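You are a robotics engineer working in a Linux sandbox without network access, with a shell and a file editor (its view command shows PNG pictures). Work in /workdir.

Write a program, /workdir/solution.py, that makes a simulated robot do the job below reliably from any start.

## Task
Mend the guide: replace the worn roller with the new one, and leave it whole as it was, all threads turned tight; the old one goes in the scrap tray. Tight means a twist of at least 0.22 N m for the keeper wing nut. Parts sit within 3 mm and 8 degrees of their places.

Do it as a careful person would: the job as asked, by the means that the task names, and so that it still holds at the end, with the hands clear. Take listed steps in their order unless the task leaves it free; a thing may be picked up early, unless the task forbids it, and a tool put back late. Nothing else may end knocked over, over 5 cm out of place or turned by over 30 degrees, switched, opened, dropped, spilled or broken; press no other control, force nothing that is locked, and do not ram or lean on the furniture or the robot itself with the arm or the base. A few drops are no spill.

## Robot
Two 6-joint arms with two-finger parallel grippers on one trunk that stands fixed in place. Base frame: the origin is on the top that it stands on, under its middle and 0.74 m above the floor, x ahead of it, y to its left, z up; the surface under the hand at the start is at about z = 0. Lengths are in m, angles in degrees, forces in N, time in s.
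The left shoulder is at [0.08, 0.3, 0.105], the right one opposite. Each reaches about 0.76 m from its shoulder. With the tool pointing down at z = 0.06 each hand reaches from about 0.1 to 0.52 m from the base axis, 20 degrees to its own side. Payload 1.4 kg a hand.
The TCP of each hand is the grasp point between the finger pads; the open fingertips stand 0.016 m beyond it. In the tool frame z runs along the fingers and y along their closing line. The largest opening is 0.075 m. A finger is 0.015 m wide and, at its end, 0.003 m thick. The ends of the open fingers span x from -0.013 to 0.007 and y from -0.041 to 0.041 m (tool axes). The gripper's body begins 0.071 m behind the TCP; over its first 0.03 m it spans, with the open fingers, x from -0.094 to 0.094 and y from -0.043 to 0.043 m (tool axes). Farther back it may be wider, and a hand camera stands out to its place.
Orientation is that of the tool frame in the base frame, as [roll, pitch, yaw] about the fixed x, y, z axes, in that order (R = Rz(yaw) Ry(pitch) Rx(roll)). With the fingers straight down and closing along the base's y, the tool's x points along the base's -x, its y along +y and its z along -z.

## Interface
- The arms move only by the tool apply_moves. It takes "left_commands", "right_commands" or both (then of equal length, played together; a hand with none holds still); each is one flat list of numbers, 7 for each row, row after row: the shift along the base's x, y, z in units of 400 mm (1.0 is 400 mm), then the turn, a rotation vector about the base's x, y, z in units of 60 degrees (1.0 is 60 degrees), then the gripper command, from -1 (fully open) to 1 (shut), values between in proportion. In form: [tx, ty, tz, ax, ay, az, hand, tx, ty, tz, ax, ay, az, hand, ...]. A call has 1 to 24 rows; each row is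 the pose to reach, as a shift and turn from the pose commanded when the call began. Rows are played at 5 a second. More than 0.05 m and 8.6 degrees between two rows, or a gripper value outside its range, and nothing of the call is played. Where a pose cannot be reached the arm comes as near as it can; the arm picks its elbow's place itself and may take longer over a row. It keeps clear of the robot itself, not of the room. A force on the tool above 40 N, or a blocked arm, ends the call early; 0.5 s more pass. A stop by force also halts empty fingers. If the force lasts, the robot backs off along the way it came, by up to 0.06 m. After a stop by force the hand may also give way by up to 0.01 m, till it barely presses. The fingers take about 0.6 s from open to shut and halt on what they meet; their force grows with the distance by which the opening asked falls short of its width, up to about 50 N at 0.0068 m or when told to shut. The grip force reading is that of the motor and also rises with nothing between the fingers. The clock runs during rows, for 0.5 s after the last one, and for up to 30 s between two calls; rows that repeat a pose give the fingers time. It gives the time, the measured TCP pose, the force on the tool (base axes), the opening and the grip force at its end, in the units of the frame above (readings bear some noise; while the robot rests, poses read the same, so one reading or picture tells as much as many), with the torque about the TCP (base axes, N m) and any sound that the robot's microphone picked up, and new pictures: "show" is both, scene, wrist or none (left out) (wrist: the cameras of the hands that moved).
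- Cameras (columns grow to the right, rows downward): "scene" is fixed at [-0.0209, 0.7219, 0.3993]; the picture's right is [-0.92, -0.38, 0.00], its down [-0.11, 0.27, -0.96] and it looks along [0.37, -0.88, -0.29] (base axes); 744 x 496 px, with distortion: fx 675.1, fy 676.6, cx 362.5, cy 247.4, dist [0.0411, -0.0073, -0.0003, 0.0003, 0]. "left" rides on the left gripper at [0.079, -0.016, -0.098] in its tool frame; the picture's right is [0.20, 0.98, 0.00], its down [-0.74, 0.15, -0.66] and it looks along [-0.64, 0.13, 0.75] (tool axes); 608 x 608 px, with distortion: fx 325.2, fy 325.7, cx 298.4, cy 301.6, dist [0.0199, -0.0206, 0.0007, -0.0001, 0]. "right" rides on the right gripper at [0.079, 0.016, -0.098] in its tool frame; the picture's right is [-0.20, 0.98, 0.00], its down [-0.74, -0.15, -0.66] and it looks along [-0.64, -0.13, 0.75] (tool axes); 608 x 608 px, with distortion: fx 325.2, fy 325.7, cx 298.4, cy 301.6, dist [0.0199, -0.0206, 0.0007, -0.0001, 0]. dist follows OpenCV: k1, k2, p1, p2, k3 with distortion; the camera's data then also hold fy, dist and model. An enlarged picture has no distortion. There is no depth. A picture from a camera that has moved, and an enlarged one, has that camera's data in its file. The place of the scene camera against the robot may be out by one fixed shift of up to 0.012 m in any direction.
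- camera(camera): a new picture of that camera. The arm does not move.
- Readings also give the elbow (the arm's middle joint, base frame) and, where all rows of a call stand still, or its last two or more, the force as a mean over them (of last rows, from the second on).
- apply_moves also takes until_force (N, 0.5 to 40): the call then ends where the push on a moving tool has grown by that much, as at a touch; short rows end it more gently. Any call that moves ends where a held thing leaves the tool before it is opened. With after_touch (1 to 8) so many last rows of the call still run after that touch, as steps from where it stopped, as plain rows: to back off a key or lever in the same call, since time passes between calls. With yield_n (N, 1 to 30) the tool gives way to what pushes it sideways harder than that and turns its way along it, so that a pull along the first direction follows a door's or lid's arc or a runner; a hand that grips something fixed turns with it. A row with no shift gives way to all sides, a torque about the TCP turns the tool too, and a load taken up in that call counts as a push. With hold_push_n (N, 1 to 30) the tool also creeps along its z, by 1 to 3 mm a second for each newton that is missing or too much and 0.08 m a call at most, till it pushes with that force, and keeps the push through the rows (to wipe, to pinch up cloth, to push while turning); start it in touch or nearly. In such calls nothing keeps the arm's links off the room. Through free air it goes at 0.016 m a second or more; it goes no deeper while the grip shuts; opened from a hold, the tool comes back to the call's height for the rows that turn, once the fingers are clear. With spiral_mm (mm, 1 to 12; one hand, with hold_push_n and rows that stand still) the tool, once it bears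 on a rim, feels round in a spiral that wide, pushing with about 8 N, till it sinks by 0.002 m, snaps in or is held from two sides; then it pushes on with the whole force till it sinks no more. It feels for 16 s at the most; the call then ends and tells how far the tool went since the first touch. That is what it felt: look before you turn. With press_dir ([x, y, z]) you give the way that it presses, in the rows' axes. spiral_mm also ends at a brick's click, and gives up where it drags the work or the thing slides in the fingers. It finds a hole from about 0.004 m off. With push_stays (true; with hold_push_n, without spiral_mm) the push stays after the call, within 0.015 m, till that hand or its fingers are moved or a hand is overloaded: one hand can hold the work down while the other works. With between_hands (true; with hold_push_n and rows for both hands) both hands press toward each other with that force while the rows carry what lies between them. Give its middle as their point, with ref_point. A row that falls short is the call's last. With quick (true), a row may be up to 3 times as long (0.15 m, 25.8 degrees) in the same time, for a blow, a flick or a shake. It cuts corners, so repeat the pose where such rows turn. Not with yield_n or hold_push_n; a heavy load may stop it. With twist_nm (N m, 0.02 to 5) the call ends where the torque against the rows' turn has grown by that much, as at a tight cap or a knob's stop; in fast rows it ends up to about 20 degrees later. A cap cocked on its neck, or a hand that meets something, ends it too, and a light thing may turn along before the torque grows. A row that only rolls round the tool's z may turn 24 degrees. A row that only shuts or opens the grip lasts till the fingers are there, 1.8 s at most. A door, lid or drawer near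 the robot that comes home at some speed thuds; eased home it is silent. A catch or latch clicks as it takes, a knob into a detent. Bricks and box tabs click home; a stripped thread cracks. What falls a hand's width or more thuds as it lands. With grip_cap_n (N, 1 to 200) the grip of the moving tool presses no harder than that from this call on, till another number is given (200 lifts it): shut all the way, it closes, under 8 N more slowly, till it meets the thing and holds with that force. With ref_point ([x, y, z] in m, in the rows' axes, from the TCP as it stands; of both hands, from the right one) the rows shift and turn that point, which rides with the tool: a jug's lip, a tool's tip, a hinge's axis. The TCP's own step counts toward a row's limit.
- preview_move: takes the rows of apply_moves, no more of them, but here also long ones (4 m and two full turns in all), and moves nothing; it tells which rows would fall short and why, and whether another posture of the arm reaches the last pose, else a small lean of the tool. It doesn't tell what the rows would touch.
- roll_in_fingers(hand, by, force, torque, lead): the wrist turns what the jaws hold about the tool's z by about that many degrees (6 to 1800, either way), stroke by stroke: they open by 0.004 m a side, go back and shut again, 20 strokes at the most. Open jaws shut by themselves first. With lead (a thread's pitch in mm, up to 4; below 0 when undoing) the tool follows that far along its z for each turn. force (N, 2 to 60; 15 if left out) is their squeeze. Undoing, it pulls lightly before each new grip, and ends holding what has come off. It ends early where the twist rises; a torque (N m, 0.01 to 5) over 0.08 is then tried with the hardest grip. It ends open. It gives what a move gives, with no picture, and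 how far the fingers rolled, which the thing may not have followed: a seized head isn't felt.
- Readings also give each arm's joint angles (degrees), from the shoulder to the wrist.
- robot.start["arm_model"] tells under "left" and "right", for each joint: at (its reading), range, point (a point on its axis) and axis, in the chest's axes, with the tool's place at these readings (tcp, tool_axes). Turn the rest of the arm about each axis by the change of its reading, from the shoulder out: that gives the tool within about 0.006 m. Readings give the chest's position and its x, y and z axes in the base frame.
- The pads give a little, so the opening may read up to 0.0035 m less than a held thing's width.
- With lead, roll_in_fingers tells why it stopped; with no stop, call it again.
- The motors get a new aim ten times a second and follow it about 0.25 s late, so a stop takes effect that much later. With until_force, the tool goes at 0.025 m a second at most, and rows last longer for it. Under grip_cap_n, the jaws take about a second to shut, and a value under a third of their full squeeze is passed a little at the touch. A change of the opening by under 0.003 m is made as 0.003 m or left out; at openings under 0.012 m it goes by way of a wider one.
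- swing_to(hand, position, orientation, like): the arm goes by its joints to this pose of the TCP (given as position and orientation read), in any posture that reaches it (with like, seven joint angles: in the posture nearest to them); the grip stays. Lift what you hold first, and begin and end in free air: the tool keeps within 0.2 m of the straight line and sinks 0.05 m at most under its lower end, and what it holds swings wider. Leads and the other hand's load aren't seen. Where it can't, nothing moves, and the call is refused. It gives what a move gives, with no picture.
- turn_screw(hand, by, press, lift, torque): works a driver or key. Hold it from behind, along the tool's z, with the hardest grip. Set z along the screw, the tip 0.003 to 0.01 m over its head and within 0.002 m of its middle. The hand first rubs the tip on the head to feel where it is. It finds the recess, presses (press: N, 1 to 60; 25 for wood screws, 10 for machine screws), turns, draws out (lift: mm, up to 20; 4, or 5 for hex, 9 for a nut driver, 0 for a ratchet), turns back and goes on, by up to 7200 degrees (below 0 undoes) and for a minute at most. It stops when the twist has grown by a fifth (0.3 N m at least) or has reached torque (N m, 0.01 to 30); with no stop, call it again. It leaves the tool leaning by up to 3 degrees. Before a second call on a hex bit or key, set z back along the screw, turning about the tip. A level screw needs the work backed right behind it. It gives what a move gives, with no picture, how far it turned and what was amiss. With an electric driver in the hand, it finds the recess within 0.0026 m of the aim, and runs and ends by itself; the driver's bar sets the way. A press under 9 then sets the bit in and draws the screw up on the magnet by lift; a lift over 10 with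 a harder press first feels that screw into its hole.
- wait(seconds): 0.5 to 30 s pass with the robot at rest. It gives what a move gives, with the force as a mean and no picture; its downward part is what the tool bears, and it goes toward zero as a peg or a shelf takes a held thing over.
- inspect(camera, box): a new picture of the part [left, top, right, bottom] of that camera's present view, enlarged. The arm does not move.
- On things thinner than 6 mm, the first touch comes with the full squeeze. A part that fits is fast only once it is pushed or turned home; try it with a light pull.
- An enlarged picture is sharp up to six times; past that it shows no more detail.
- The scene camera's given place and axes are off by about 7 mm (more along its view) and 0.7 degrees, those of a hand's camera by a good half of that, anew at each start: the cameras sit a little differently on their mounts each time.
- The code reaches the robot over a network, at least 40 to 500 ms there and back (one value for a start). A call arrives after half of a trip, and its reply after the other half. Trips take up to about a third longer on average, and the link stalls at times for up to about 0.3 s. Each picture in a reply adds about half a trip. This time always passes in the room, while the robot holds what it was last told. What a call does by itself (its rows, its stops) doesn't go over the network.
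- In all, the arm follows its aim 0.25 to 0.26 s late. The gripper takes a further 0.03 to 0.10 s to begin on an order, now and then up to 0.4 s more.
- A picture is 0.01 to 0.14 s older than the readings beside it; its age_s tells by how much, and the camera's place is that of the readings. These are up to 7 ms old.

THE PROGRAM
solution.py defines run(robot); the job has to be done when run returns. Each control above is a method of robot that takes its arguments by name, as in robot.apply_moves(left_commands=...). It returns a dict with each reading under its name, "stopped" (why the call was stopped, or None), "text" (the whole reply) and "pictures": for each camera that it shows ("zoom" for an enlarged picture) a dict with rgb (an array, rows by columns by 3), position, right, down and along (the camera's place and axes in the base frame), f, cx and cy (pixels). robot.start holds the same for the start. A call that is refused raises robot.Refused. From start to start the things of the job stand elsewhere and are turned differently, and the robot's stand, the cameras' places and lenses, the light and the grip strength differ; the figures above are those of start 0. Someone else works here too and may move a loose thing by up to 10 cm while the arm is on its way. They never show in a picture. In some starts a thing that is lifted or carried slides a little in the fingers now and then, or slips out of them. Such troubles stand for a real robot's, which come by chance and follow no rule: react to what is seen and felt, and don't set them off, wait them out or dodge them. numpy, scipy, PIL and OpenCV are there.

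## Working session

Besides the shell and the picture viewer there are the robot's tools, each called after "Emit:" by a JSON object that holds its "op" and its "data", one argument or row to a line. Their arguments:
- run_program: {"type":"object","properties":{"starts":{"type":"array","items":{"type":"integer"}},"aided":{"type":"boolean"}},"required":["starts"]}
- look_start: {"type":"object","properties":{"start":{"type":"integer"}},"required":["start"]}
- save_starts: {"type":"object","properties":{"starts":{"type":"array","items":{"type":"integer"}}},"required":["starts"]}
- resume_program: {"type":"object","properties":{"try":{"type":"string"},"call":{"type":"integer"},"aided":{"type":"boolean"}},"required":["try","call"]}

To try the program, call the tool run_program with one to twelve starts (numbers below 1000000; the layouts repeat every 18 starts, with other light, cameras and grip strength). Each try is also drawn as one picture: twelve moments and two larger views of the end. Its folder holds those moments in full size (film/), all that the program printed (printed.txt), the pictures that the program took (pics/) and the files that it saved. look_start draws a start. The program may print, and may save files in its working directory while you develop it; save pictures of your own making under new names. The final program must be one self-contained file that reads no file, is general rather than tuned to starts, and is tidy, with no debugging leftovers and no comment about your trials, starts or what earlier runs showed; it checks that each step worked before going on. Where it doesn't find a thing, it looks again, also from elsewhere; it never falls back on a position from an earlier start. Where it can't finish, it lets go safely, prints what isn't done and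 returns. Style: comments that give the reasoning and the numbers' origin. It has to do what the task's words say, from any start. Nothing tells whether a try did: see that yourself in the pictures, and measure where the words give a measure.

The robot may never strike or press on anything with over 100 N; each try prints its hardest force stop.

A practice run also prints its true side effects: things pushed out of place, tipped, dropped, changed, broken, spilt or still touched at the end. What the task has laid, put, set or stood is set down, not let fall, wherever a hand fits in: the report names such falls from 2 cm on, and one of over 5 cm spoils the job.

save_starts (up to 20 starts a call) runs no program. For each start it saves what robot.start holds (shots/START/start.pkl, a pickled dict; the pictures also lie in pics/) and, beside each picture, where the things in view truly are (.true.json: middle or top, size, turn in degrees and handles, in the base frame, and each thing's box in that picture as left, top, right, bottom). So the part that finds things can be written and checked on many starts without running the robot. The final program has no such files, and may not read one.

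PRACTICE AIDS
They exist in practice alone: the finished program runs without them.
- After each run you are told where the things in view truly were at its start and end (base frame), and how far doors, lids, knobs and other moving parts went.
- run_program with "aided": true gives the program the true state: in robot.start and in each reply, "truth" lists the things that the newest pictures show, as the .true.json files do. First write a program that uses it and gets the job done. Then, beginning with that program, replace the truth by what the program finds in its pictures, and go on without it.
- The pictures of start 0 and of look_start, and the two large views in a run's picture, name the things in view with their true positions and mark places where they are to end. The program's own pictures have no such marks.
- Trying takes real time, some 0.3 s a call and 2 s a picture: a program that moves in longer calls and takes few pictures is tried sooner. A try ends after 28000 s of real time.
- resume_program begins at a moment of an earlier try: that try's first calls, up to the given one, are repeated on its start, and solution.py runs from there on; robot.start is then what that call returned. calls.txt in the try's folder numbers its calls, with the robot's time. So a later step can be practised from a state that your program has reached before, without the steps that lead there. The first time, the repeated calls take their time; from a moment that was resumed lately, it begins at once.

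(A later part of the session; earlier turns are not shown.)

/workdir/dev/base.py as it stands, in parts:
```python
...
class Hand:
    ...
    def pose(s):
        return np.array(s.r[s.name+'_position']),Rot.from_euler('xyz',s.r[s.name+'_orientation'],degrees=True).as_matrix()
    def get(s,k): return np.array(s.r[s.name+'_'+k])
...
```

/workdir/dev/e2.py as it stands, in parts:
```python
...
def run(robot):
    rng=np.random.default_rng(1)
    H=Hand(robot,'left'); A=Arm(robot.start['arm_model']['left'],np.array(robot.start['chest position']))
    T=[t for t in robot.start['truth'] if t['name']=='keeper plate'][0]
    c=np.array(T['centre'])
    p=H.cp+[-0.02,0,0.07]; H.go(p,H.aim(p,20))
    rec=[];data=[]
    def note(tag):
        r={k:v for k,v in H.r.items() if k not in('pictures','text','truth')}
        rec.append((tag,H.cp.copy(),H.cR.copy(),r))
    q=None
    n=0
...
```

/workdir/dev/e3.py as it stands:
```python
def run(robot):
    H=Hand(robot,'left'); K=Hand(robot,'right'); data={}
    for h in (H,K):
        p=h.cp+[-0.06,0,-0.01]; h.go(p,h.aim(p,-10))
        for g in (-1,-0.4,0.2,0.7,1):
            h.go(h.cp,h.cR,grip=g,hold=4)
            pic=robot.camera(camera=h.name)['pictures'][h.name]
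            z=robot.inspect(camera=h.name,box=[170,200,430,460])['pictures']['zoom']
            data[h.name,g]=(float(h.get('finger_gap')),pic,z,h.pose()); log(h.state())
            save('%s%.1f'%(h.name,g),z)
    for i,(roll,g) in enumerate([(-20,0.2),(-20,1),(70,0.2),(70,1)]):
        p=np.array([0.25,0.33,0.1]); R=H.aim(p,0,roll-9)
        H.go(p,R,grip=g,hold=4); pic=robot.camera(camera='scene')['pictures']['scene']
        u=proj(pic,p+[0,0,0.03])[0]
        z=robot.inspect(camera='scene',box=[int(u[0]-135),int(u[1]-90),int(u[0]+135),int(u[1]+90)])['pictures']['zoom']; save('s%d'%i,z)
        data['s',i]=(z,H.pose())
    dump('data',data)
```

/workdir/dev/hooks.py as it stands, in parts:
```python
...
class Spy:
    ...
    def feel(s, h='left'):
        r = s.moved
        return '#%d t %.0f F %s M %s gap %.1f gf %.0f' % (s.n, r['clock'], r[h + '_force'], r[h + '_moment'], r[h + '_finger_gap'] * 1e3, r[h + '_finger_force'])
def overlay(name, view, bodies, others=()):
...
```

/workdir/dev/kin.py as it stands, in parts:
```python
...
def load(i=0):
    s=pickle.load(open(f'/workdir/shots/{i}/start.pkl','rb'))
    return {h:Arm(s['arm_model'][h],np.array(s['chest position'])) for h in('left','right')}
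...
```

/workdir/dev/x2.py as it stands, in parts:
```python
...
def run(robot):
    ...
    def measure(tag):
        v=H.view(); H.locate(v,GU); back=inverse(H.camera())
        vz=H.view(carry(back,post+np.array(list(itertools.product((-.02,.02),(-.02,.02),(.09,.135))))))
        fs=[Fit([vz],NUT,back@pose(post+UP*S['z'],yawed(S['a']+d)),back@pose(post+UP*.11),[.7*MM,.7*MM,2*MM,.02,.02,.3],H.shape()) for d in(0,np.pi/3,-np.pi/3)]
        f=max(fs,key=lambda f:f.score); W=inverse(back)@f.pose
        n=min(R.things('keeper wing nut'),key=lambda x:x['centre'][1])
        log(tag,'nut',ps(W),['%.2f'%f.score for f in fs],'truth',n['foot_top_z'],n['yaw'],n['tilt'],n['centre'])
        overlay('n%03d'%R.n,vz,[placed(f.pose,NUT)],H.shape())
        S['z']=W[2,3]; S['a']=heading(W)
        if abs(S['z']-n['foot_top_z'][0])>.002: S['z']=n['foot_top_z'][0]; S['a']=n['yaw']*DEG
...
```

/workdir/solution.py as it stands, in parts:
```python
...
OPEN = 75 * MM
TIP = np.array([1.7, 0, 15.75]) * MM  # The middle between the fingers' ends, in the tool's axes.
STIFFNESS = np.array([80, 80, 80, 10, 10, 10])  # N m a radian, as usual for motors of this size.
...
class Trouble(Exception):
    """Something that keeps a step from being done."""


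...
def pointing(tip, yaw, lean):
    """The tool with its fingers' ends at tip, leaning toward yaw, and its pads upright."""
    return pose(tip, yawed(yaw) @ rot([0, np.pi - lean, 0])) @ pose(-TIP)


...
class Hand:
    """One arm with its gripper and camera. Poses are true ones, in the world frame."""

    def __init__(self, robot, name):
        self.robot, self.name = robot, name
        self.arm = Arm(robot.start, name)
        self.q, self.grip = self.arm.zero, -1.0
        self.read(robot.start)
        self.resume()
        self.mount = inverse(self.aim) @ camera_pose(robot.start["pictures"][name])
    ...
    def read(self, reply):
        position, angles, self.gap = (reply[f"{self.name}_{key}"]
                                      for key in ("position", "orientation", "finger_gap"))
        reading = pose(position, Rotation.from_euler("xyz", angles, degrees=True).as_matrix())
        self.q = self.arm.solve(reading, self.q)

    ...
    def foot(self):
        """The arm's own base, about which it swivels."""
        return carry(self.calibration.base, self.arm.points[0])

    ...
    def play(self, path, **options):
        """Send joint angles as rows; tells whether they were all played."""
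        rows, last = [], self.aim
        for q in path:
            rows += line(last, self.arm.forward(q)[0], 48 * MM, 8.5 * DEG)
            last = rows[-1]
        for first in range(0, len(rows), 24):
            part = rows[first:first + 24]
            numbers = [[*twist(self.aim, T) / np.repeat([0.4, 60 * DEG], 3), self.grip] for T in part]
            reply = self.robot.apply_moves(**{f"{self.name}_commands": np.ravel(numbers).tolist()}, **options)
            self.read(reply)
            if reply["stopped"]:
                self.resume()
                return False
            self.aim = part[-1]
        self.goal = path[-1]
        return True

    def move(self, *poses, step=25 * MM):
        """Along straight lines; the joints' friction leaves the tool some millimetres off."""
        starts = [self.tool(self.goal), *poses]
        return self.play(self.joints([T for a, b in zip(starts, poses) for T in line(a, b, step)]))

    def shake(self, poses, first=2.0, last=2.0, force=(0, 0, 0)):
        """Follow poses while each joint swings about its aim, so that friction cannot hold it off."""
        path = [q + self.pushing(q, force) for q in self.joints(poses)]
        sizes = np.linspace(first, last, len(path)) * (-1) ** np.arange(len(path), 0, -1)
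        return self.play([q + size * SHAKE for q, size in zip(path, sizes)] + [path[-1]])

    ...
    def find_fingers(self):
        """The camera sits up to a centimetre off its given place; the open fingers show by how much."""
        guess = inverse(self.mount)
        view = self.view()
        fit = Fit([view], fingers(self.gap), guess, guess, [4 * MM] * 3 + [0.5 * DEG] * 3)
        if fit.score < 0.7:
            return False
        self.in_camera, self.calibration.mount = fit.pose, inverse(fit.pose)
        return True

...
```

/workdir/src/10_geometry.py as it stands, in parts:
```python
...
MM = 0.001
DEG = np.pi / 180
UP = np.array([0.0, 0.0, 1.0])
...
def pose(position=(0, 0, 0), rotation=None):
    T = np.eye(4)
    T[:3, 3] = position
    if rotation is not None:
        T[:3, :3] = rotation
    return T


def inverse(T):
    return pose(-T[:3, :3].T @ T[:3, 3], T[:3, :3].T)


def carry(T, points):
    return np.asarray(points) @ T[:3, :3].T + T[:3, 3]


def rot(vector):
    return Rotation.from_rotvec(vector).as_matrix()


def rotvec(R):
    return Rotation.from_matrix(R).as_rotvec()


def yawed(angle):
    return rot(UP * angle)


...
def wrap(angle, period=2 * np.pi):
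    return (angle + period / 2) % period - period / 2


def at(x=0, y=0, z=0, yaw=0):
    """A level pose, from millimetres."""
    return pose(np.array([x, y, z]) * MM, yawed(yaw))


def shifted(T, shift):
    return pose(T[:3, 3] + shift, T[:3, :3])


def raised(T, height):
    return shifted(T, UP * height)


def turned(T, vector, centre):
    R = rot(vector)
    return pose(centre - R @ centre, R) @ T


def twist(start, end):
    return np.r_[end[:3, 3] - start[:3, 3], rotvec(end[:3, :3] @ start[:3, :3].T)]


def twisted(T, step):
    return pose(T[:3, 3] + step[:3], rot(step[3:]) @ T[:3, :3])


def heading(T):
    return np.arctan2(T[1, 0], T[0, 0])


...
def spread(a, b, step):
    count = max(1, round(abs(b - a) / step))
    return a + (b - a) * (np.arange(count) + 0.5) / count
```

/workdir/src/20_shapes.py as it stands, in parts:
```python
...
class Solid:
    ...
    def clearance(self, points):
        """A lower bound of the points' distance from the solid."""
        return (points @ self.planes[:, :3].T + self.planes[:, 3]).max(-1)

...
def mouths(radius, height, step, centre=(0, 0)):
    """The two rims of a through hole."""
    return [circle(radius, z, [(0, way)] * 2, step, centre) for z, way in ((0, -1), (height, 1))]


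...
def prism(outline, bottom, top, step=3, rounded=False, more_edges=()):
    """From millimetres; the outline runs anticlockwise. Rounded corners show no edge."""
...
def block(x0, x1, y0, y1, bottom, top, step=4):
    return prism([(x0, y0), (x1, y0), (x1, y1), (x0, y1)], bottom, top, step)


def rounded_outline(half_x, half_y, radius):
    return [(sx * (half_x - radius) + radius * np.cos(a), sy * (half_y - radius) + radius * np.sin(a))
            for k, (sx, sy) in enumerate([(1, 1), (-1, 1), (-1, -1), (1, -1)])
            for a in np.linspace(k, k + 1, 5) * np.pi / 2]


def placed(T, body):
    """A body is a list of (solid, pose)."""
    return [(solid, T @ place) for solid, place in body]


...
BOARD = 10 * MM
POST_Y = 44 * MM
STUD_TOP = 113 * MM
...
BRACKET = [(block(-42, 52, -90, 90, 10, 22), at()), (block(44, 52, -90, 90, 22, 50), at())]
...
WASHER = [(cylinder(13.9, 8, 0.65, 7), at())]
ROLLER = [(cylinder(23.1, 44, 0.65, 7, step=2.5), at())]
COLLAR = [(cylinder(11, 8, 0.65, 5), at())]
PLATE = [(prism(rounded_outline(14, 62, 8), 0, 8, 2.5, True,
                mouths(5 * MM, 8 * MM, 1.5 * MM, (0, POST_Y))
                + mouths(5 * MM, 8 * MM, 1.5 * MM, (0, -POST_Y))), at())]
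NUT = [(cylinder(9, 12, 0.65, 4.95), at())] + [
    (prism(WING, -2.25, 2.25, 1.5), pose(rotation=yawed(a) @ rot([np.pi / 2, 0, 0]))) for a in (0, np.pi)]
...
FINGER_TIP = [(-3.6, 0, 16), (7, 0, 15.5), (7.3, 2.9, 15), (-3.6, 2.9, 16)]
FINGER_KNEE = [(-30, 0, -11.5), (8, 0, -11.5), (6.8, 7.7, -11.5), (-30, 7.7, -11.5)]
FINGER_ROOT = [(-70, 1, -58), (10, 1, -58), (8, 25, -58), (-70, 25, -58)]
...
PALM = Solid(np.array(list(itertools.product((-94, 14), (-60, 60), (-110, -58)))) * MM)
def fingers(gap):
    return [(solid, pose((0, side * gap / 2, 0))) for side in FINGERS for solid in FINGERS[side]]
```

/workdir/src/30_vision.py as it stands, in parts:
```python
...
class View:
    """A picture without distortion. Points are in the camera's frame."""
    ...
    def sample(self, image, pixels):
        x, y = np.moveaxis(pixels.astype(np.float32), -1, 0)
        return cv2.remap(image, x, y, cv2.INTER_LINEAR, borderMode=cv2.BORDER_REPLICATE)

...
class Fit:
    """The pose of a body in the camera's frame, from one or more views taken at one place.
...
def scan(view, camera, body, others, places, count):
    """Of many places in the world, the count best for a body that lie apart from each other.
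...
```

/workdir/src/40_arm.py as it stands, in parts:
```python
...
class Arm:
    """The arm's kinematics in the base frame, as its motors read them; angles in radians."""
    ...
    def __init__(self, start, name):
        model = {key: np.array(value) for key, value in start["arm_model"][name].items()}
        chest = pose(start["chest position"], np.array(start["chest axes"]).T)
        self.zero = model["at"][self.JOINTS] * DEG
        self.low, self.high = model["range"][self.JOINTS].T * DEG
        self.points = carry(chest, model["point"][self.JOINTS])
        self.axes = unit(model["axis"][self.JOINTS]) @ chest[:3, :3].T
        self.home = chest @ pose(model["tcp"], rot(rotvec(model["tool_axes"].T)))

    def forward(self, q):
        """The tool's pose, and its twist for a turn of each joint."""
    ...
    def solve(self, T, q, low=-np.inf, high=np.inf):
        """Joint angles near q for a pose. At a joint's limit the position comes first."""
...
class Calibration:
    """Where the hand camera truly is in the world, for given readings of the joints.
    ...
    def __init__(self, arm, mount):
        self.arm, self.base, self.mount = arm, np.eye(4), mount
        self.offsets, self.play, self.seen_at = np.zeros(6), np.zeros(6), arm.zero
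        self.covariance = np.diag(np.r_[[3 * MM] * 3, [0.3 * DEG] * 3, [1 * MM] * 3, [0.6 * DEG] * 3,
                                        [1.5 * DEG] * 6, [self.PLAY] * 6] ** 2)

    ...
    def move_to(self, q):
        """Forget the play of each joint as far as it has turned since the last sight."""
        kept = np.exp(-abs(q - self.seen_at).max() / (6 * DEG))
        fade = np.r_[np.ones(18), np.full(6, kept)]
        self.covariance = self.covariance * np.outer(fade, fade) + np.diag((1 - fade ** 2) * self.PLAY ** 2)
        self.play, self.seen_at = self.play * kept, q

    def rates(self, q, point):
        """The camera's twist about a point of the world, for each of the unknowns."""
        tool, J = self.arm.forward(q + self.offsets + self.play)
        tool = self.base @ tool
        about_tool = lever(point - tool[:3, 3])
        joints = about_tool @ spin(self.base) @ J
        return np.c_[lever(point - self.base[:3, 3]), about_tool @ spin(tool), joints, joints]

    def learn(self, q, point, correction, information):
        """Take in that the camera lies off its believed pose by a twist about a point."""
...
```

```bash
cd /workdir
python3 - <<'E'
s=open('/workdir/src/20_shapes.py').read()
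a=s.index("PLATE = ["); b=s.index("NUT = [")
s=s[:a]+'''PLATE = [(prism(rounded_outline(62, 14, 8), 0, 8, 2.5, True,
                mouths(5 * MM, 8 * MM, 1.5 * MM, (POST_Y, 0))
                + mouths(5 * MM, 8 * MM, 1.5 * MM, (-POST_Y, 0))), at())]
'''+s[b:]
s+='''

def hull(gap):
    """Points all over the fingers, the gripper's body and the camera, in the tool's axes."""
    rings = np.array([FINGER_TIP, FINGER_KNEE, FINGER_ROOT])
    rings = np.concatenate([np.linspace(a, b, 6) for a, b in zip(rings, rings[1:])])
    one = np.linspace(rings, np.roll(rings, 1, 1), 4, endpoint=False).reshape(-1, 3) * MM + [0, gap / 2, 0]
    body = itertools.product(np.linspace(-94, 94, 11), np.linspace(-43, 43, 6), (-71, -101))
    return np.r_[one, one * [1, -1, 1], np.array(list(body)) * MM]
'''
open('/workdir/src/20_shapes.py','w').write(s)
s=open('/workdir/src/40_arm.py').read()
s=s.replace('''        self.covariance = np.diag(np.r_[[3 * MM] * 3, [0.3 * DEG] * 3, [1 * MM] * 3, [0.6 * DEG] * 3,
                                        [1.5 * DEG] * 6, [self.PLAY] * 6] ** 2)''','''        self.covariance = np.diag(np.r_[12 * MM, 12 * MM, 2 * MM, 0.25 * DEG, 0.25 * DEG, 2 * DEG,
                                        [1.5 * MM] * 3, [0.6 * DEG] * 3, [1.5 * DEG] * 6, [self.PLAY] * 6] ** 2)''')
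s=s.replace('''        self.play, self.seen_at = self.play * kept, q
''','''        self.play, self.seen_at = self.play * kept, q
        # The guide, which carries the world frame, can shift a little in its corner blocks.
        self.covariance[[0, 1], [0, 1]] += (0.15 * MM) ** 2
''')
open('/workdir/src/40_arm.py','w').write(s)
E
cat > src/50_hand.py <<'E'


# ------------------------------------------------------------------- hands

OPEN = 75 * MM
TIP = np.array([1.7, 0, 15.75]) * MM  # The middle between the fingers' ends, in the tool's axes.
STIFFNESS = np.array([80, 80, 80, 10, 10, 10])  # N m a radian, as usual for motors of this size.
ROOM = 4.5 * DEG  # Kept free at the joints' limits, for shaking.


class Trouble(Exception):
    """Something that keeps a step from being done."""


def camera_pose(picture):
    axes = np.c_[picture["right"], picture["down"], picture["along"]]
    return pose(picture["position"], rot(rotvec(axes)))


def pointing(tip, yaw, lean):
    """The tool with its fingers' ends at tip, leaning toward yaw, and its pads upright."""
    return pose(tip, yawed(yaw) @ rot([0, np.pi - lean, 0])) @ pose(-TIP)


def line(start, end, step=25 * MM, turn=7 * DEG):
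    way = twist(start, end)
    count = 1 + int(max(np.linalg.norm(way[:3]) / step, np.linalg.norm(way[3:]) / turn))
    return [twisted(start, way * (k + 1) / count) for k in range(count)]


def friction(q):
    """How far each joint trails its aim; the shoulder's grows with the load as the arm stretches.

    The signs are such that the joints' swings nearly cancel at the tool.
    """
    return np.array([0.38, 0.9 + 1.1 * q[1], -1.0, 0.95, 0.72, 0.68]) * DEG


class Hand:
    """One arm with its gripper and camera. Poses are true ones, in the world frame."""

    def __init__(self, robot, name):
        self.robot, self.name = robot, name
        self.arm = Arm(robot.start, name)
        self.q, self.grip, self.sag = self.arm.zero, -1.0, np.zeros(6)
        self.load = None
        self.read(robot.start)
        self.resume()
        self.mount = inverse(self.aim) @ camera_pose(robot.start["pictures"][name])
        self.lens = View(robot.start["pictures"][name])
        self.in_camera = inverse(self.mount)
        self.calibration = Calibration(self.arm, self.mount)

    def read(self, reply):
        position, angles, self.gap, moment = (reply[f"{self.name}_{key}"] for key in (
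            "position", "orientation", "finger_gap", "moment"))
        reading = pose(position, Rotation.from_euler("xyz", angles, degrees=True).as_matrix())
        self.q, self.torque = self.arm.solve(reading, self.q), moment[2]

    def resume(self):
        """Count further rows from where the arm stands, as the robot does after a stop."""
        self.goal, self.aim = self.q, self.arm.forward(self.q)[0]

    def camera(self):
        return self.calibration.camera(self.q)

    def tool(self, q=None):
        return self.calibration.camera(self.q if q is None else q) @ self.in_camera

    def miss(self, T):
        """How far the fingers' ends are from where they would be at this pose of the tool."""
        return carry(self.tool(), TIP) - carry(T, TIP)

    def foot(self):
        """The arm's own base, about which it swivels."""
        return carry(self.calibration.base, self.arm.points[0])[:2]

    def bearing(self, point):
        way = point[:2] - self.foot()
        return np.arctan2(way[1], way[0])

    def distance(self, point):
        return np.linalg.norm(point[:2] - self.foot())

    def joints(self, poses, start=None):
        """Joint angles along a path."""
        path = [self.goal if start is None else start]
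        for T in poses:
            path.append(self.calibration.joints(T @ inverse(self.in_camera), path[-1], ROOM))
        return path[1:]

    def reaches(self, T):
        """Whether the arm gets to a pose with its elbow still well bent."""
        q = self.joints([T], self.arm.zero)[0]
        return abs(twist(self.tool(q), T)).max() < 0.002 and q[2] > 40 * DEG

    def pushing(self, q, force):
        """How far beyond q the soft joints have to aim to push upward with this force."""
        return self.arm.forward(q)[1][2] * force / STIFFNESS

    def play(self, path, **options):
        """Send joint angles as rows; tells whether they were all played."""
        rows = [self.aim]
        for q in path:
            weight = self.load.weight if self.load else 0
            rows += line(rows[-1], self.arm.forward(q + self.sag + self.pushing(q, weight))[0], 0.14, 25 * DEG)
        for first in range(0, len(rows) - 1, 24):
            part = rows[first:first + 25]
            if any(len(line(a, b, 49 * MM, 8.5 * DEG)) > 1 for a, b in zip(part, part[1:])):
                options["quick"] = True
            numbers = [[*twist(self.aim, T) / np.repeat([0.4, 60 * DEG], 3), self.grip] for T in part[1:]]
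            reply = self.robot.apply_moves(**{f"{self.name}_commands": np.ravel(numbers).tolist()}, **options)
            self.read(reply)
            self.goal, self.aim = path[-1], part[-1]
            if reply["stopped"]:
                self.resume()
            if self.load and (self.gap < self.load.width - 4 * MM or "left the tool" in str(reply["stopped"])):
                raise Trouble(f"the {self.load.name} slipped out of the fingers")
            if reply["stopped"]:
                return False
        return True

    def move(self, *poses):
        """Along straight lines; the joints' friction leaves the tool some millimetres off."""
        starts = [self.tool(self.goal), *poses]
        return self.play(self.joints([T for a, b in zip(starts, poses) for T in line(a, b)]))

    def shake(self, poses, first=2.0, last=2.0, force=0.0, before=()):
        """Follow poses while each joint swings about its aim, so that friction cannot hold it off.

        The swing goes from first to last times the friction; force is a push upward.
        """
        path = self.joints([*before, *poses])
        sizes = np.linspace(first, last, len(poses)) * (-1) ** np.arange(len(poses), 0, -1)
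        sizes = np.r_[np.zeros(len(before)), sizes, 0]
        return self.play([q + self.pushing(q, force) + size * friction(q) for q, size in zip(path + path[-1:], sizes)])

    def settle(self, T, within=2.5 * MM, size=4.3, before=()):
        """Come to a pose in free air, by a swing that dies away. What remains is partly chance
        and partly sag, so the more of it is made up for, the larger it is."""
        for _ in range(4):
            self.shake([T] * 12, size, 1, before=before)
            before = ()
            miss = np.linalg.norm(self.miss(self.tool(self.goal)))
            self.sag += (self.goal - self.q) * np.clip(miss / (4 * MM), 0.25, 0.8)
            if miss < within:
                return True
        return False

    def open(self, gap):
        self.grip, self.load = 1 - 2 * min(gap / OPEN, 1), None
        self.play([self.goal])

    def shape(self):
        """The gripper and what it holds, as a body in the camera's frame."""
        return placed(self.in_camera, fingers(self.gap) + [(PALM, np.eye(4))])

    def view(self, points=None):
        """A new picture, enlarged to a square round these points of the world if given."""
        if points is None:
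            picture = self.robot.camera(camera=self.name)["pictures"][self.name]
        else:
            pixels = self.lens.pixels(carry(inverse(self.camera()), points))
            size = np.clip(np.ptp(pixels, axis=0).max(), 100, self.lens.size.min())
            corner = np.clip((pixels.min(0) + pixels.max(0) - size) / 2, 0, self.lens.size - size)
            box = np.r_[corner, corner + size].astype(int).tolist()
            picture = self.robot.inspect(camera=self.name, box=box)["pictures"]["zoom"]
        self.q = self.arm.solve(camera_pose(picture) @ inverse(self.mount), self.q)
        self.calibration.move_to(self.q)
        return View(picture)

    def fit(self, views, body, place, doubt, others=(), pivot=None):
        """Fit a body near a place in the world; doubt is a twist in the world's axes."""
        back = inverse(self.camera())
        pivot = carry(place, np.mean([carry(T, solid.corners.mean(0)) for solid, T in body], 0)) \
            if pivot is None else pivot
        fit = Fit(views, body, back @ place, back @ pose(pivot), doubt, self.shape() + placed(back, others))
        fit.place = self.camera() @ fit.pose
        return fit

    def find_fingers(self, view):
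        """The camera sits up to a centimetre off its given place; the open fingers show by how much."""
        guess = inverse(self.mount)
        fit = Fit([view], fingers(self.gap), guess, guess, [4 * MM] * 3 + [0.5 * DEG] * 3)
        if fit.score > 0.7:
            self.in_camera, self.calibration.mount = fit.pose, inverse(fit.pose)
        return fit.score > 0.7

    def locate(self, views, guide, others=()):
        """Correct the camera's pose by the sight of the guide."""
        pivot = at(z=90)
        H = self.calibration.rates(self.q, pivot[:3, 3])
        doubt = np.sqrt(np.diag(H @ self.calibration.covariance @ H.T)) + np.repeat([1.2 * MM, 0.4 * DEG], 3)
        fit = self.fit(views, guide, np.eye(4), doubt, others, pivot[:3, 3])
        if fit.score > 0.5:
            self.calibration.learn(self.q, pivot[:3, 3], twist(pivot, inverse(fit.place) @ pivot), fit.information)
        return fit.score > 0.5
E
cat > src/60_job.py <<'E'


# --------------------------------------------------------------------- job

LEAN = 22 * DEG  # Leaning outward, the hand reaches over the guide wherever it stands.
PITCH = 1.25 * MM  # The studs are M8.
SHOULDER = 84 * MM  # Below it a post is thicker than its stud.
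SEAT = 100 * MM  # A tight nut's underside.
THREAD_TOP = 108 * MM  # Above it a nut is free, and only slides on the stud's plain end.
OVER_GUIDE = 132 * MM  # What is carried at this height clears the nuts' wings.
TRAY_SIZE = np.array([170, 110]) * MM
TRAY_FLOOR = 14 * MM


class Part:
    """width is what the fingers span, and hold the height of their ends over its underside.

    The hand leans along the part's x axis. A part that is not round looks the same after half a turn.
    """

    def __init__(self, name, body, width, hold, weight, home, is_round=True):
        self.name, self.body, self.weight, self.home, self.is_round = name, body, weight, home, is_round
        self.width, self.hold = width * MM, hold * MM
        corners = np.concatenate([carry(T, solid.corners) for solid, T in body])
        self.height, self.radius = corners[:, 2].max(), np.hypot(*corners[:, :2].T).max()
        self.pose, self.mounted, self.in_hand = home, home is not None, None

    @property
    def position(self):
        return self.pose[:3, 3]

    def shape(self):
        return placed(self.pose, self.body)

    def surroundings(self, margin):
        middle = carry(self.pose, UP * self.height / 2)
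        reach = np.array([self.radius, self.radius, self.height / 2]) + margin
        return middle + np.r_[np.diag(reach), -np.diag(reach)]

    def face(self, way):
        """Of the poses that look alike, take the one whose x axis is nearest to way."""
        x, y, _ = way @ self.pose[:3, :3]
        angle = np.arctan2(y, x)
        self.pose = self.pose @ at(yaw=angle if self.is_round else np.pi * (x < 0))


def room(points, obstacles):
    return min((solid.clearance(carry(inverse(T), points)).min() for solid, T in obstacles), default=1.0)


class Job:
    def __init__(self, robot):
        self.left, self.right = Hand(robot, "left"), Hand(robot, "right")
        sides = (44, -44)
        across = -np.pi / 2
        self.nuts = [Part("wing nut", NUT, 18, 4.5, 0.2, at(0, y, 100, across), False) for y in sides]
        self.collars = [Part("collar", COLLAR, 22, 3, 0.15, at(0, y, 92)) for y in sides]
        self.plate = Part("keeper plate", PLATE, 28, 2.5, 1.0, at(0, 0, 84, across), False)
        self.washers = [Part("washer", WASHER, 28, 3, 0.3, at(0, y, z)) for z in (74, 22) for y in sides]
        self.rollers = [Part("roller", ROLLER, 46, 22, 0.7, at(0, y, 30)) for y in sides]
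        self.new = Part("new roller", ROLLER, 46, 22, 0.7, None)
        self.parts = [*self.nuts, *self.collars, self.plate, *self.washers, *self.rollers, self.new]
        self.worn = self.washer = self.tray = None

    def steps(self):
        yield "find the guide", self.survey
        for nut in self.nuts:
            yield "unscrew a wing nut", lambda: self.remove_nut(nut)
        for part in (*self.collars, self.plate, self.washer):
            yield f"take off a {part.name}", lambda: self.lay_aside(part)
        yield "put the worn roller in the scrap tray", self.scrap
        for part in (self.new, self.washer, self.plate, *self.collars):
            yield f"put on a {part.name}", lambda: self.put_on(part)
        for nut in self.nuts[::-1]:
            yield "screw on and tighten a wing nut", lambda: self.fasten(nut)
        yield "draw the hands back", lambda: self.withdraw(self.left)

    # ---- what stands where

    def guide(self, *without):
        return BRACKET + [piece for part in self.parts if part.mounted and part not in without
                          for piece in part.shape()]

    def obstacles(self, *without):
        loose = [piece for part in self.parts if not part.mounted and part.pose is not None
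                 and part not in without for piece in part.shape()]
        return self.guide(*without) + loose + ([] if self.tray is None else placed(self.tray, TRAY))

    def lookout(self, hand, target, turn=0.0):
        """Go to where the camera has a wide view of the bench round target."""
        yaw = hand.bearing(target)
        distance = np.clip(hand.distance(target) - 0.1, 0.22, 0.36)
        tip = np.r_[hand.foot() + distance * np.array([np.cos(yaw), np.sin(yaw)]), 0.175]
        self.travel(hand, pointing(tip, yaw + turn, 20 * DEG))

    def wake(self, hand):
        """Raise a hand from its start, learn where its fingers are, and where its aim lies."""
        T = pointing(np.r_[hand.foot() + [0.3, 0], 0.16], 0, 20 * DEG)
        hand.move(T)
        hand.shake([T] * 16, 4.5, 1)
        hand.resume()

    def survey(self):
        hand = self.left
        self.wake(hand)
        guide = self.guide()
        places = [at(x, y, 0, yaw * DEG) for x in range(240, 500, 10) for y in range(-150, 400, 10)
                  for yaw in range(0, 180, 10)]
        for target in ([0.37, 0.1], [0.37, 0.3], [0.35, -0.1]):
            self.lookout(hand, np.array(target))
            view = hand.view()
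            if not hand.find_fingers(view):
                continue
            fits = [hand.fit([view], guide, T @ at(yaw=yaw), [8 * MM] * 3 + [0.04, 0.04, 0.08])
                    for T in scan(view, hand.camera(), guide, hand.shape(), places, 3) for yaw in (0, np.pi)]
            best = max(fits, key=lambda fit: fit.score)
            if best.score > 0.55:
                break
        else:
            raise Trouble("the guide is not to be seen")
        base = inverse(pose([*best.place[:2, 3], 0], yawed(heading(best.place))))
        self.left.calibration.base, self.right.calibration.base = base, base
        hand.locate([view], guide)

        # The worn roller is the stained, darker one.
        shades = []
        for turn in (-0.5, 0.6, 0):
            self.travel(hand, pointing(np.array([-0.03, 0.02, 0.15]), hand.bearing(np.zeros(2)) + turn, LEAN))
            view = hand.view()
            if hand.locate([view], guide):
                shades.append([self.shade(hand, view, roller) for roller in self.rollers])
        if not shades:
            raise Trouble("the guide is not where it was seen")
        side = np.argmin(np.sum(shades, 0))
        self.worn, self.washer = self.rollers[side], self.washers[side]
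        self.worn.name, self.new.home = "worn roller", self.worn.home

    def shade(self, hand, view, roller):
        """The brightness of a roller's wall where it faces the camera."""
        x, y, _ = inverse(roller.pose) @ hand.camera()[:, 3][:3] if False else carry(inverse(roller.pose), hand.camera()[:3, 3])
        points = [[roller.radius * np.cos(a), roller.radius * np.sin(a), z]
                  for a in np.arctan2(y, x) + np.linspace(-0.7, 0.7, 7) for z in spread(0, roller.height, 6 * MM)]
        pixels = view.pixels(carry(inverse(hand.camera()) @ roller.pose, points))
        return np.median(view.sample(view.rgb, pixels[None]).min(-1))

    # ---- moving about

    def travel(self, hand, T, within=2.5 * MM):
        """To a pose, over whatever lies between."""
        start = hand.tool(hand.goal)
        obstacles = self.obstacles(hand.load)
        points = hull(hand.gap)
        if hand.load:
            points = np.r_[points, np.concatenate([carry(hand.load.in_hand @ place, solid.corners)
                                                   for solid, place in hand.load.body])]
        here, there = (min(room(carry(P, points), obstacles), 15 * MM) - 2 * MM for P in (start, T))
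        for height in np.arange(0, 0.2, 0.02):
            ends = [raised(P, max(0, height - P[2, 3])) for P in (start, T)]
            way = self.arc(hand, *ends)
            if all(room(carry(P, points), obstacles) > (here if k < 2 else there if k > len(way) - 3 else 13 * MM)
                   for k, P in enumerate(way)):
                break
        way = line(start, ends[0])[:-1] + [ends[0]] * (height > start[2, 3]) + way + line(ends[1], T)
        return hand.settle(T, within, before=way)

    def arc(self, hand, start, end):
        return line(start, end)

    def withdraw(self, hand):
        """Bring a hand to its own side, out of the other one's way."""
        self.travel(hand, hand.calibration.base @ pointing(hand.arm.points[0] * [1, 1, 0] + [0.27, 0, 0.16], 0, 20 * DEG))

    # ---- picking up

    def measure(self, hand, part, views, doubt):
        """Fit a part near where it is believed to be; doubt is in millimetres and degrees."""
        fit = hand.fit(views, part.body, part.pose, np.array(doubt) * np.repeat([MM, DEG], 3), self.obstacles(part))
        if fit.score > 0.5:
            part.pose = fit.place
        return fit.score > 0.5

    def check(self, hand, part):
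        """Look closely at a part, and at the guide too when it is near."""
        views = [hand.view(part.surroundings(12 * MM))]
        if part.mounted or np.hypot(*part.position[:2]) < 0.1:
            views.insert(0, hand.view())
            hand.locate(views, self.guide(part), part.shape())
        return self.measure(hand, part, views[-1:], [1.5, 1.5, 2, 2, 2, 3] if part.mounted else [4, 4, 3, 3, 3, 6])

    def grip_for(self, hand, part):
        """A pose of the tool and an opening with which it gets round a part and touches nothing else."""
        ahead = hand.bearing(part.position)
        if part.mounted and part.body is COLLAR:
            ahead = wrap(0 - ahead, np.pi) + ahead  # Along the plate, the fingers cannot sink beside it.
        part.face(yawed(ahead)[:, 0])
        obstacles = self.obstacles(part)
        turns = np.array([0, 15, -15, 30, -30, 50, -50, 70, -70, 90, -90] if part.is_round else [0, 180]) * DEG
        for lean, spare, turn in itertools.product((LEAN, 12 * DEG, 32 * DEG, 0), (22 * MM, 10 * MM), turns):
            T = part.pose @ pointing(UP * part.hold, turn, lean)
            if hand.reaches(T) and hand.reaches(raised(T, part.height + 5 * MM)) \
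                    and room(carry(raised(T, 2.5 * MM), hull(part.width + spare)), obstacles) > 2 * MM:
                return T, part.width + spare
        raise Trouble(f"there is no way to take hold of the {part.name}")

    def take(self, hand, part):
        """Pick up a part, and lift it clear of its post or of the bench."""
        for _ in range(3):
            T, gap = self.grip_for(hand, part)
            above = (STUD_TOP - part.position[2] if part.mounted and part.body is not ROLLER else part.height) \
                - part.hold + 12 * MM
            hand.open(gap)
            self.travel(hand, raised(T, above))
            believed = part.position
            if not self.check(hand, part):
                self.search(part)
            elif np.linalg.norm(part.position - believed) < 10 * MM:
                break
        else:
            raise Trouble(f"the {part.name} cannot be seen clearly")
        T, gap = self.grip_for(hand, part)
        hand.settle(T, 1.8 * MM, 2.6, before=line(hand.tool(hand.goal), T, 6 * MM))
        hand.open(0)
        if abs(hand.gap - part.width) > 2.5 * MM:
            raise Trouble(f"the fingers missed the {part.name}")
        self.hold(hand, part)
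        self.lift(hand, part)

    def hold(self, hand, part):
        tool = hand.tool()
        part.face(-tool[:3, 0])
        part.in_hand = inverse(tool) @ part.pose
        part.in_hand[1, 3] -= carry(part.in_hand, UP * part.hold)[1]
        hand.load = part

    def lift(self, hand, part):
        rise = (STUD_TOP + 8 * MM - part.position[2]) if part.mounted else 15 * MM
        part.mounted = False
        start = hand.tool(hand.goal)
        hand.shake(line(start, raised(start, rise), 4 * MM))

    def search(self, part):
        raise Trouble(f"the {part.name} is lost")

    # ---- setting down

    def free_spot(self, part, hands, near):
        """A place on the board, near a point, which these hands reach and where they have room."""
        obstacles = self.obstacles(part)
        spots = [np.array([x, y, BOARD]) for x in np.arange(-0.135, 0.06, 0.015) for y in np.arange(-0.36, 0.37, 0.015)]
        spots = [p for p in spots if all(0.22 < hand.distance(p) < 0.45 for hand in hands)]
        for p in sorted(spots, key=lambda p: np.linalg.norm(p[:2] - near) + 2 * max(
                0, max(hand.distance(p) for hand in hands) - 0.34)):
            place = pose(p, yawed(hands[0].bearing(p)))
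            corners = np.concatenate([carry(place @ T, solid.corners) for solid, T in part.body])
            if corners[:, 0].min() > -0.165 and room(corners, obstacles) > 38 * MM and all(room(carry(
                    pointing(p + UP * part.hold, hand.bearing(p), LEAN), hull(OPEN)), obstacles) > 20 * MM
                    for hand in hands):
                return place
        raise Trouble(f"there is no free place for the {part.name}")

    def set_down(self, hand, place):
        """Lower what a hand holds till it rests at a place, let go and rise."""
        part = hand.load
        self.travel(hand, raised(place, 18 * MM) @ inverse(part.in_hand), 4 * MM)
        self.check_load(hand)
        T = place @ inverse(part.in_hand)
        hand.shake(line(hand.tool(hand.goal), T, 3 * MM) + [T] * 4, 2, 1.3, -1.0)
        part.pose = pose([*(hand.tool() @ part.in_hand)[:2, 3], place[2, 3]], place[:3, :3])
        self.let_go(hand, part.height - part.hold + 12 * MM)

    def check_load(self, hand, views=None):
        """See how a part sits in the fingers, where it may have slid."""
        part = hand.load
        part.pose = hand.tool() @ part.in_hand
        views = views or [hand.view(part.surroundings(10 * MM))]
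        part.pose = hand.tool() @ part.in_hand
        seen = self.measure(hand, part, views[-1:], [2.5, 2.5, 2.5, 4, 4, 3])
        part.face(-hand.tool()[:3, 0])
        part.in_hand = inverse(hand.tool()) @ part.pose
        return seen

    def let_go(self, hand, rise):
        part, T = hand.load, hand.tool()
        hand.goal = hand.q
        hand.open(part.width + 16 * MM)
        hand.shake(line(T, raised(T, rise), 6 * MM))

    def lay_aside(self, part):
        if self.left.load is not part:
            self.take(self.left, part)
        self.set_down(self.left, self.free_spot(part, [self.left], np.array([-0.02, 0.2])))

    # ---- the rollers

    def scrap(self):
        left, right = self.left, self.right
        self.withdraw(left)
        self.wake(right)
        raise Trouble("not written yet")

    # ---- onto the posts

    def thread_on(self, hand, place):
        """Lower what a hand holds over its stud or studs, down to place."""
        part = hand.load
        ledges = [z for z in (STUD_TOP, SHOULDER) if z > place[2, 3] + 2 * MM]

        def tool_at(z):
            return raised(place, z - place[2, 3]) @ inverse(part.in_hand)

        self.travel(hand, tool_at(STUD_TOP + 8 * MM))
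        for attempt in range(6):
            part.pose = hand.tool() @ part.in_hand
            views = [hand.view(), hand.view(np.r_[part.surroundings(5 * MM), part.surroundings(5 * MM) - 25 * MM * UP])]
            hand.locate(views, self.guide(), part.shape())
            self.check_load(hand, views)
            hand.settle(tool_at(STUD_TOP + 4 * MM), 1.2 * MM, 3.5)
            for ledge in ledges:
                T = tool_at(max(ledge - 5 * MM, place[2, 3]))
                hand.shake(line(hand.tool(hand.goal), T, 2.5 * MM) + [T] * 4, 2, 2)
                if hand.miss(T)[2] > 2 * MM:
                    hand.shake([T] * 10, 3, 1.5, -1.5)
                if hand.miss(T)[2] > 2.5 * MM:
                    break
            else:
                T = tool_at(place[2, 3])
                hand.shake(line(hand.tool(hand.goal), T, 3 * MM) + [T] * 4, 2, 1.3, -1.5)
                if hand.miss(T)[2] < 2.5 * MM:
                    part.pose, part.mounted = place, True
                    return
            hand.shake(line(hand.tool(), tool_at(STUD_TOP + 8 * MM), 4 * MM))
            hand.settle(tool_at(STUD_TOP + 8 * MM))
        raise Trouble(f"the {part.name} does not go on")

    def put_on(self, part):
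        hand = self.left
        self.take(hand, part)
        part.pose = part.home
        ahead = hand.bearing(part.position)
        part.face(yawed(wrap(-ahead, np.pi) + ahead if part.body is COLLAR else ahead)[:, 0])
        self.thread_on(hand, part.pose)
        self.let_go(hand, STUD_TOP + 8 * MM - part.position[2] - part.hold)
        self.check(hand, part)

    # ---- the nuts

    def wrench(self, nut, yaw, slant):
        """The tool round a nut's hub, with the wings along yaw.

        Leaning by 12 degrees in its own frame, the tool has the wrist right over the stud, so
        that a stroke moves the three light joints alone. slant tips the whole stroke outward.
        """
        ahead, hub = self.left.bearing(nut.position), np.r_[nut.home[:2, 3], nut.position[2] + 8 * MM]
        return turned(pointing(hub + UP * (nut.hold - 8 * MM), yaw, 12 * DEG), -slant * yawed(ahead)[:, 1], hub)

    def slant_for(self, nut):
        """The least slant with which both ends of a half turn are in reach."""
        ahead = self.left.bearing(nut.position)
        for slant in np.arange(0, 13) * DEG:
            if all(self.left.reaches(raised(self.wrench(nut, ahead + end, slant), THREAD_TOP - nut.position[2]))
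                   for end in (-np.pi / 2, np.pi / 2)):
                return slant
        raise Trouble("a wing nut is out of reach")

    def sweep(self, nut, first, last, slant, step):
        count = 1 + int(abs(last - first) / step)
        return [self.wrench(nut, yaw, slant) for yaw in np.linspace(first, last, count + 1)[1:]]

    def see_nut(self, nut, doubt):
        """Measure a nut's height and turn on its stud."""
        hand = self.left
        views = [hand.view(), hand.view(nut.surroundings(6 * MM))]
        hand.locate(views, self.guide(nut), nut.shape())
        believed = nut.pose
        for turn in (0, 1, -1):
            nut.pose = believed @ at(yaw=turn * 60 * DEG)
            fit = hand.fit(views[1:], NUT, nut.pose, [0.7 * MM, 0.7 * MM, doubt, 0.03, 0.03, 0.3], self.obstacles(nut))
            if fit.score > 0.58:
                nut.pose = pose([*nut.home[:2, 3], fit.place[2, 3]], yawed(heading(fit.place)))
                return True
        nut.pose = believed
        return False

    def ready(self, nut, way, slant, before=()):
        """Bring the open fingers round a nut's hub, as far against way as its wings allow."""
        hand = self.left
        ahead = hand.bearing(nut.position)
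        for look in (True, False):
            yaw = ahead + way * (wrap(way * (heading(nut.pose) - ahead) + 20 * DEG, np.pi) - 20 * DEG)
            yaw = ahead + way * max(way * (yaw - ahead), -92 * DEG)
            tool = hand.tool(hand.goal)
            now = ahead + wrap(np.arctan2(-tool[0, 1], tool[1, 1]) - ahead)
            T = self.wrench(nut, yaw, slant)
            if look or abs(yaw - now) > 10 * DEG or np.linalg.norm(hand.miss(T)) > 2.5 * MM:
                hand.settle(T, 2.5 * MM, 3.3, before=[tool] + self.sweep(nut, now, yaw, slant, 21 * DEG))
            if look:
                self.see_nut(nut, 1 * MM)
        return yaw

    def turn(self, nut, first, last, slant, step=21 * DEG, **options):
        """Pinch the hub lightly, so that it can rock between the pads, and turn it."""
        hand = self.left
        hand.grip = 1 - 2 * (nut.width - 2.2 * MM) / OPEN
        done = hand.play([hand.goal] + hand.joints(self.sweep(nut, first, last, slant, step)), **options)
        tool = hand.tool()
        reached = last + wrap(np.arctan2(-tool[0, 1], tool[1, 1]) - last)
        if abs(hand.gap - nut.width) < 2.5 * MM:
            height = np.clip(nut.position[2] + PITCH * (reached - first) / (2 * np.pi), SEAT, THREAD_TOP)
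            nut.pose = pose([*nut.home[:2, 3], height], yawed(reached))
        return done

    def comes_off(self, nut):
        """Pull lightly on a pinched nut."""
        hand = self.left
        T, start = hand.tool(hand.goal), hand.tool()
        hand.shake([T] * 6, 2, 2, 2.0)
        if hand.miss(start)[2] > 2.5 * MM:
            return True
        hand.shake([T] * 2)
        return False

    def approach(self, nut, slant):
        hand = self.left
        ahead = hand.bearing(nut.position)
        T = self.wrench(nut, ahead + wrap(heading(nut.pose) - ahead, np.pi), slant)
        hand.open(62 * MM)
        self.travel(hand, shifted(self.wrench(nut, ahead, slant + 10 * DEG), UP * 28 * MM))
        if not self.see_nut(nut, 2 * MM):
            raise Trouble("a wing nut is not on its stud")
        hand.shake(line(hand.tool(hand.goal), self.wrench(nut, ahead, slant), 5 * MM))

    def remove_nut(self, nut):
        hand, slant = self.left, self.slant_for(nut)
        ahead = hand.bearing(nut.position)
        self.approach(nut, slant)
        for _ in range(24):
            yaw = self.ready(nut, 1, slant)
            if nut.position[2] > THREAD_TOP - 0.45 * MM and yaw < ahead - 30 * DEG:
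                self.turn(nut, yaw, ahead, slant)
                yaw = ahead
                if self.comes_off(nut):
                    break
            self.turn(nut, yaw, ahead + 92 * DEG, slant)
            hand.grip = 1 - 2 * 62 * MM / OPEN
        else:
            raise Trouble("a wing nut does not come off")
        nut.pose = raised(nut.pose, hand.miss(hand.tool(hand.goal))[2] * 0)
        hand.open(0)
        nut.pose = self.wrench(nut, ahead, slant)
        nut.pose = pose([*nut.home[:2, 3], THREAD_TOP], yawed(ahead))
        nut.in_hand = inverse(self.wrench(nut, ahead, slant)) @ nut.pose
        hand.load = nut
        self.lift(hand, nut)
        self.lay_aside(nut)

    def fasten(self, nut):
        raise Trouble("not written yet")


def run(robot):
    job = Job(robot)
    for name, step in job.steps():
        step()
E
cat >> src/20_shapes.py <<'E'


TRAY = [(block(-85, 85, -55, 55, 10, 38), at())]
E
sed -i 's/        x, y, _ = inverse(roller.pose) @ hand.camera()\[:, 3\]\[:3\] if False else carry/        x, y, _ = carry/' src/60_job.py
```

```text
(no output)
```

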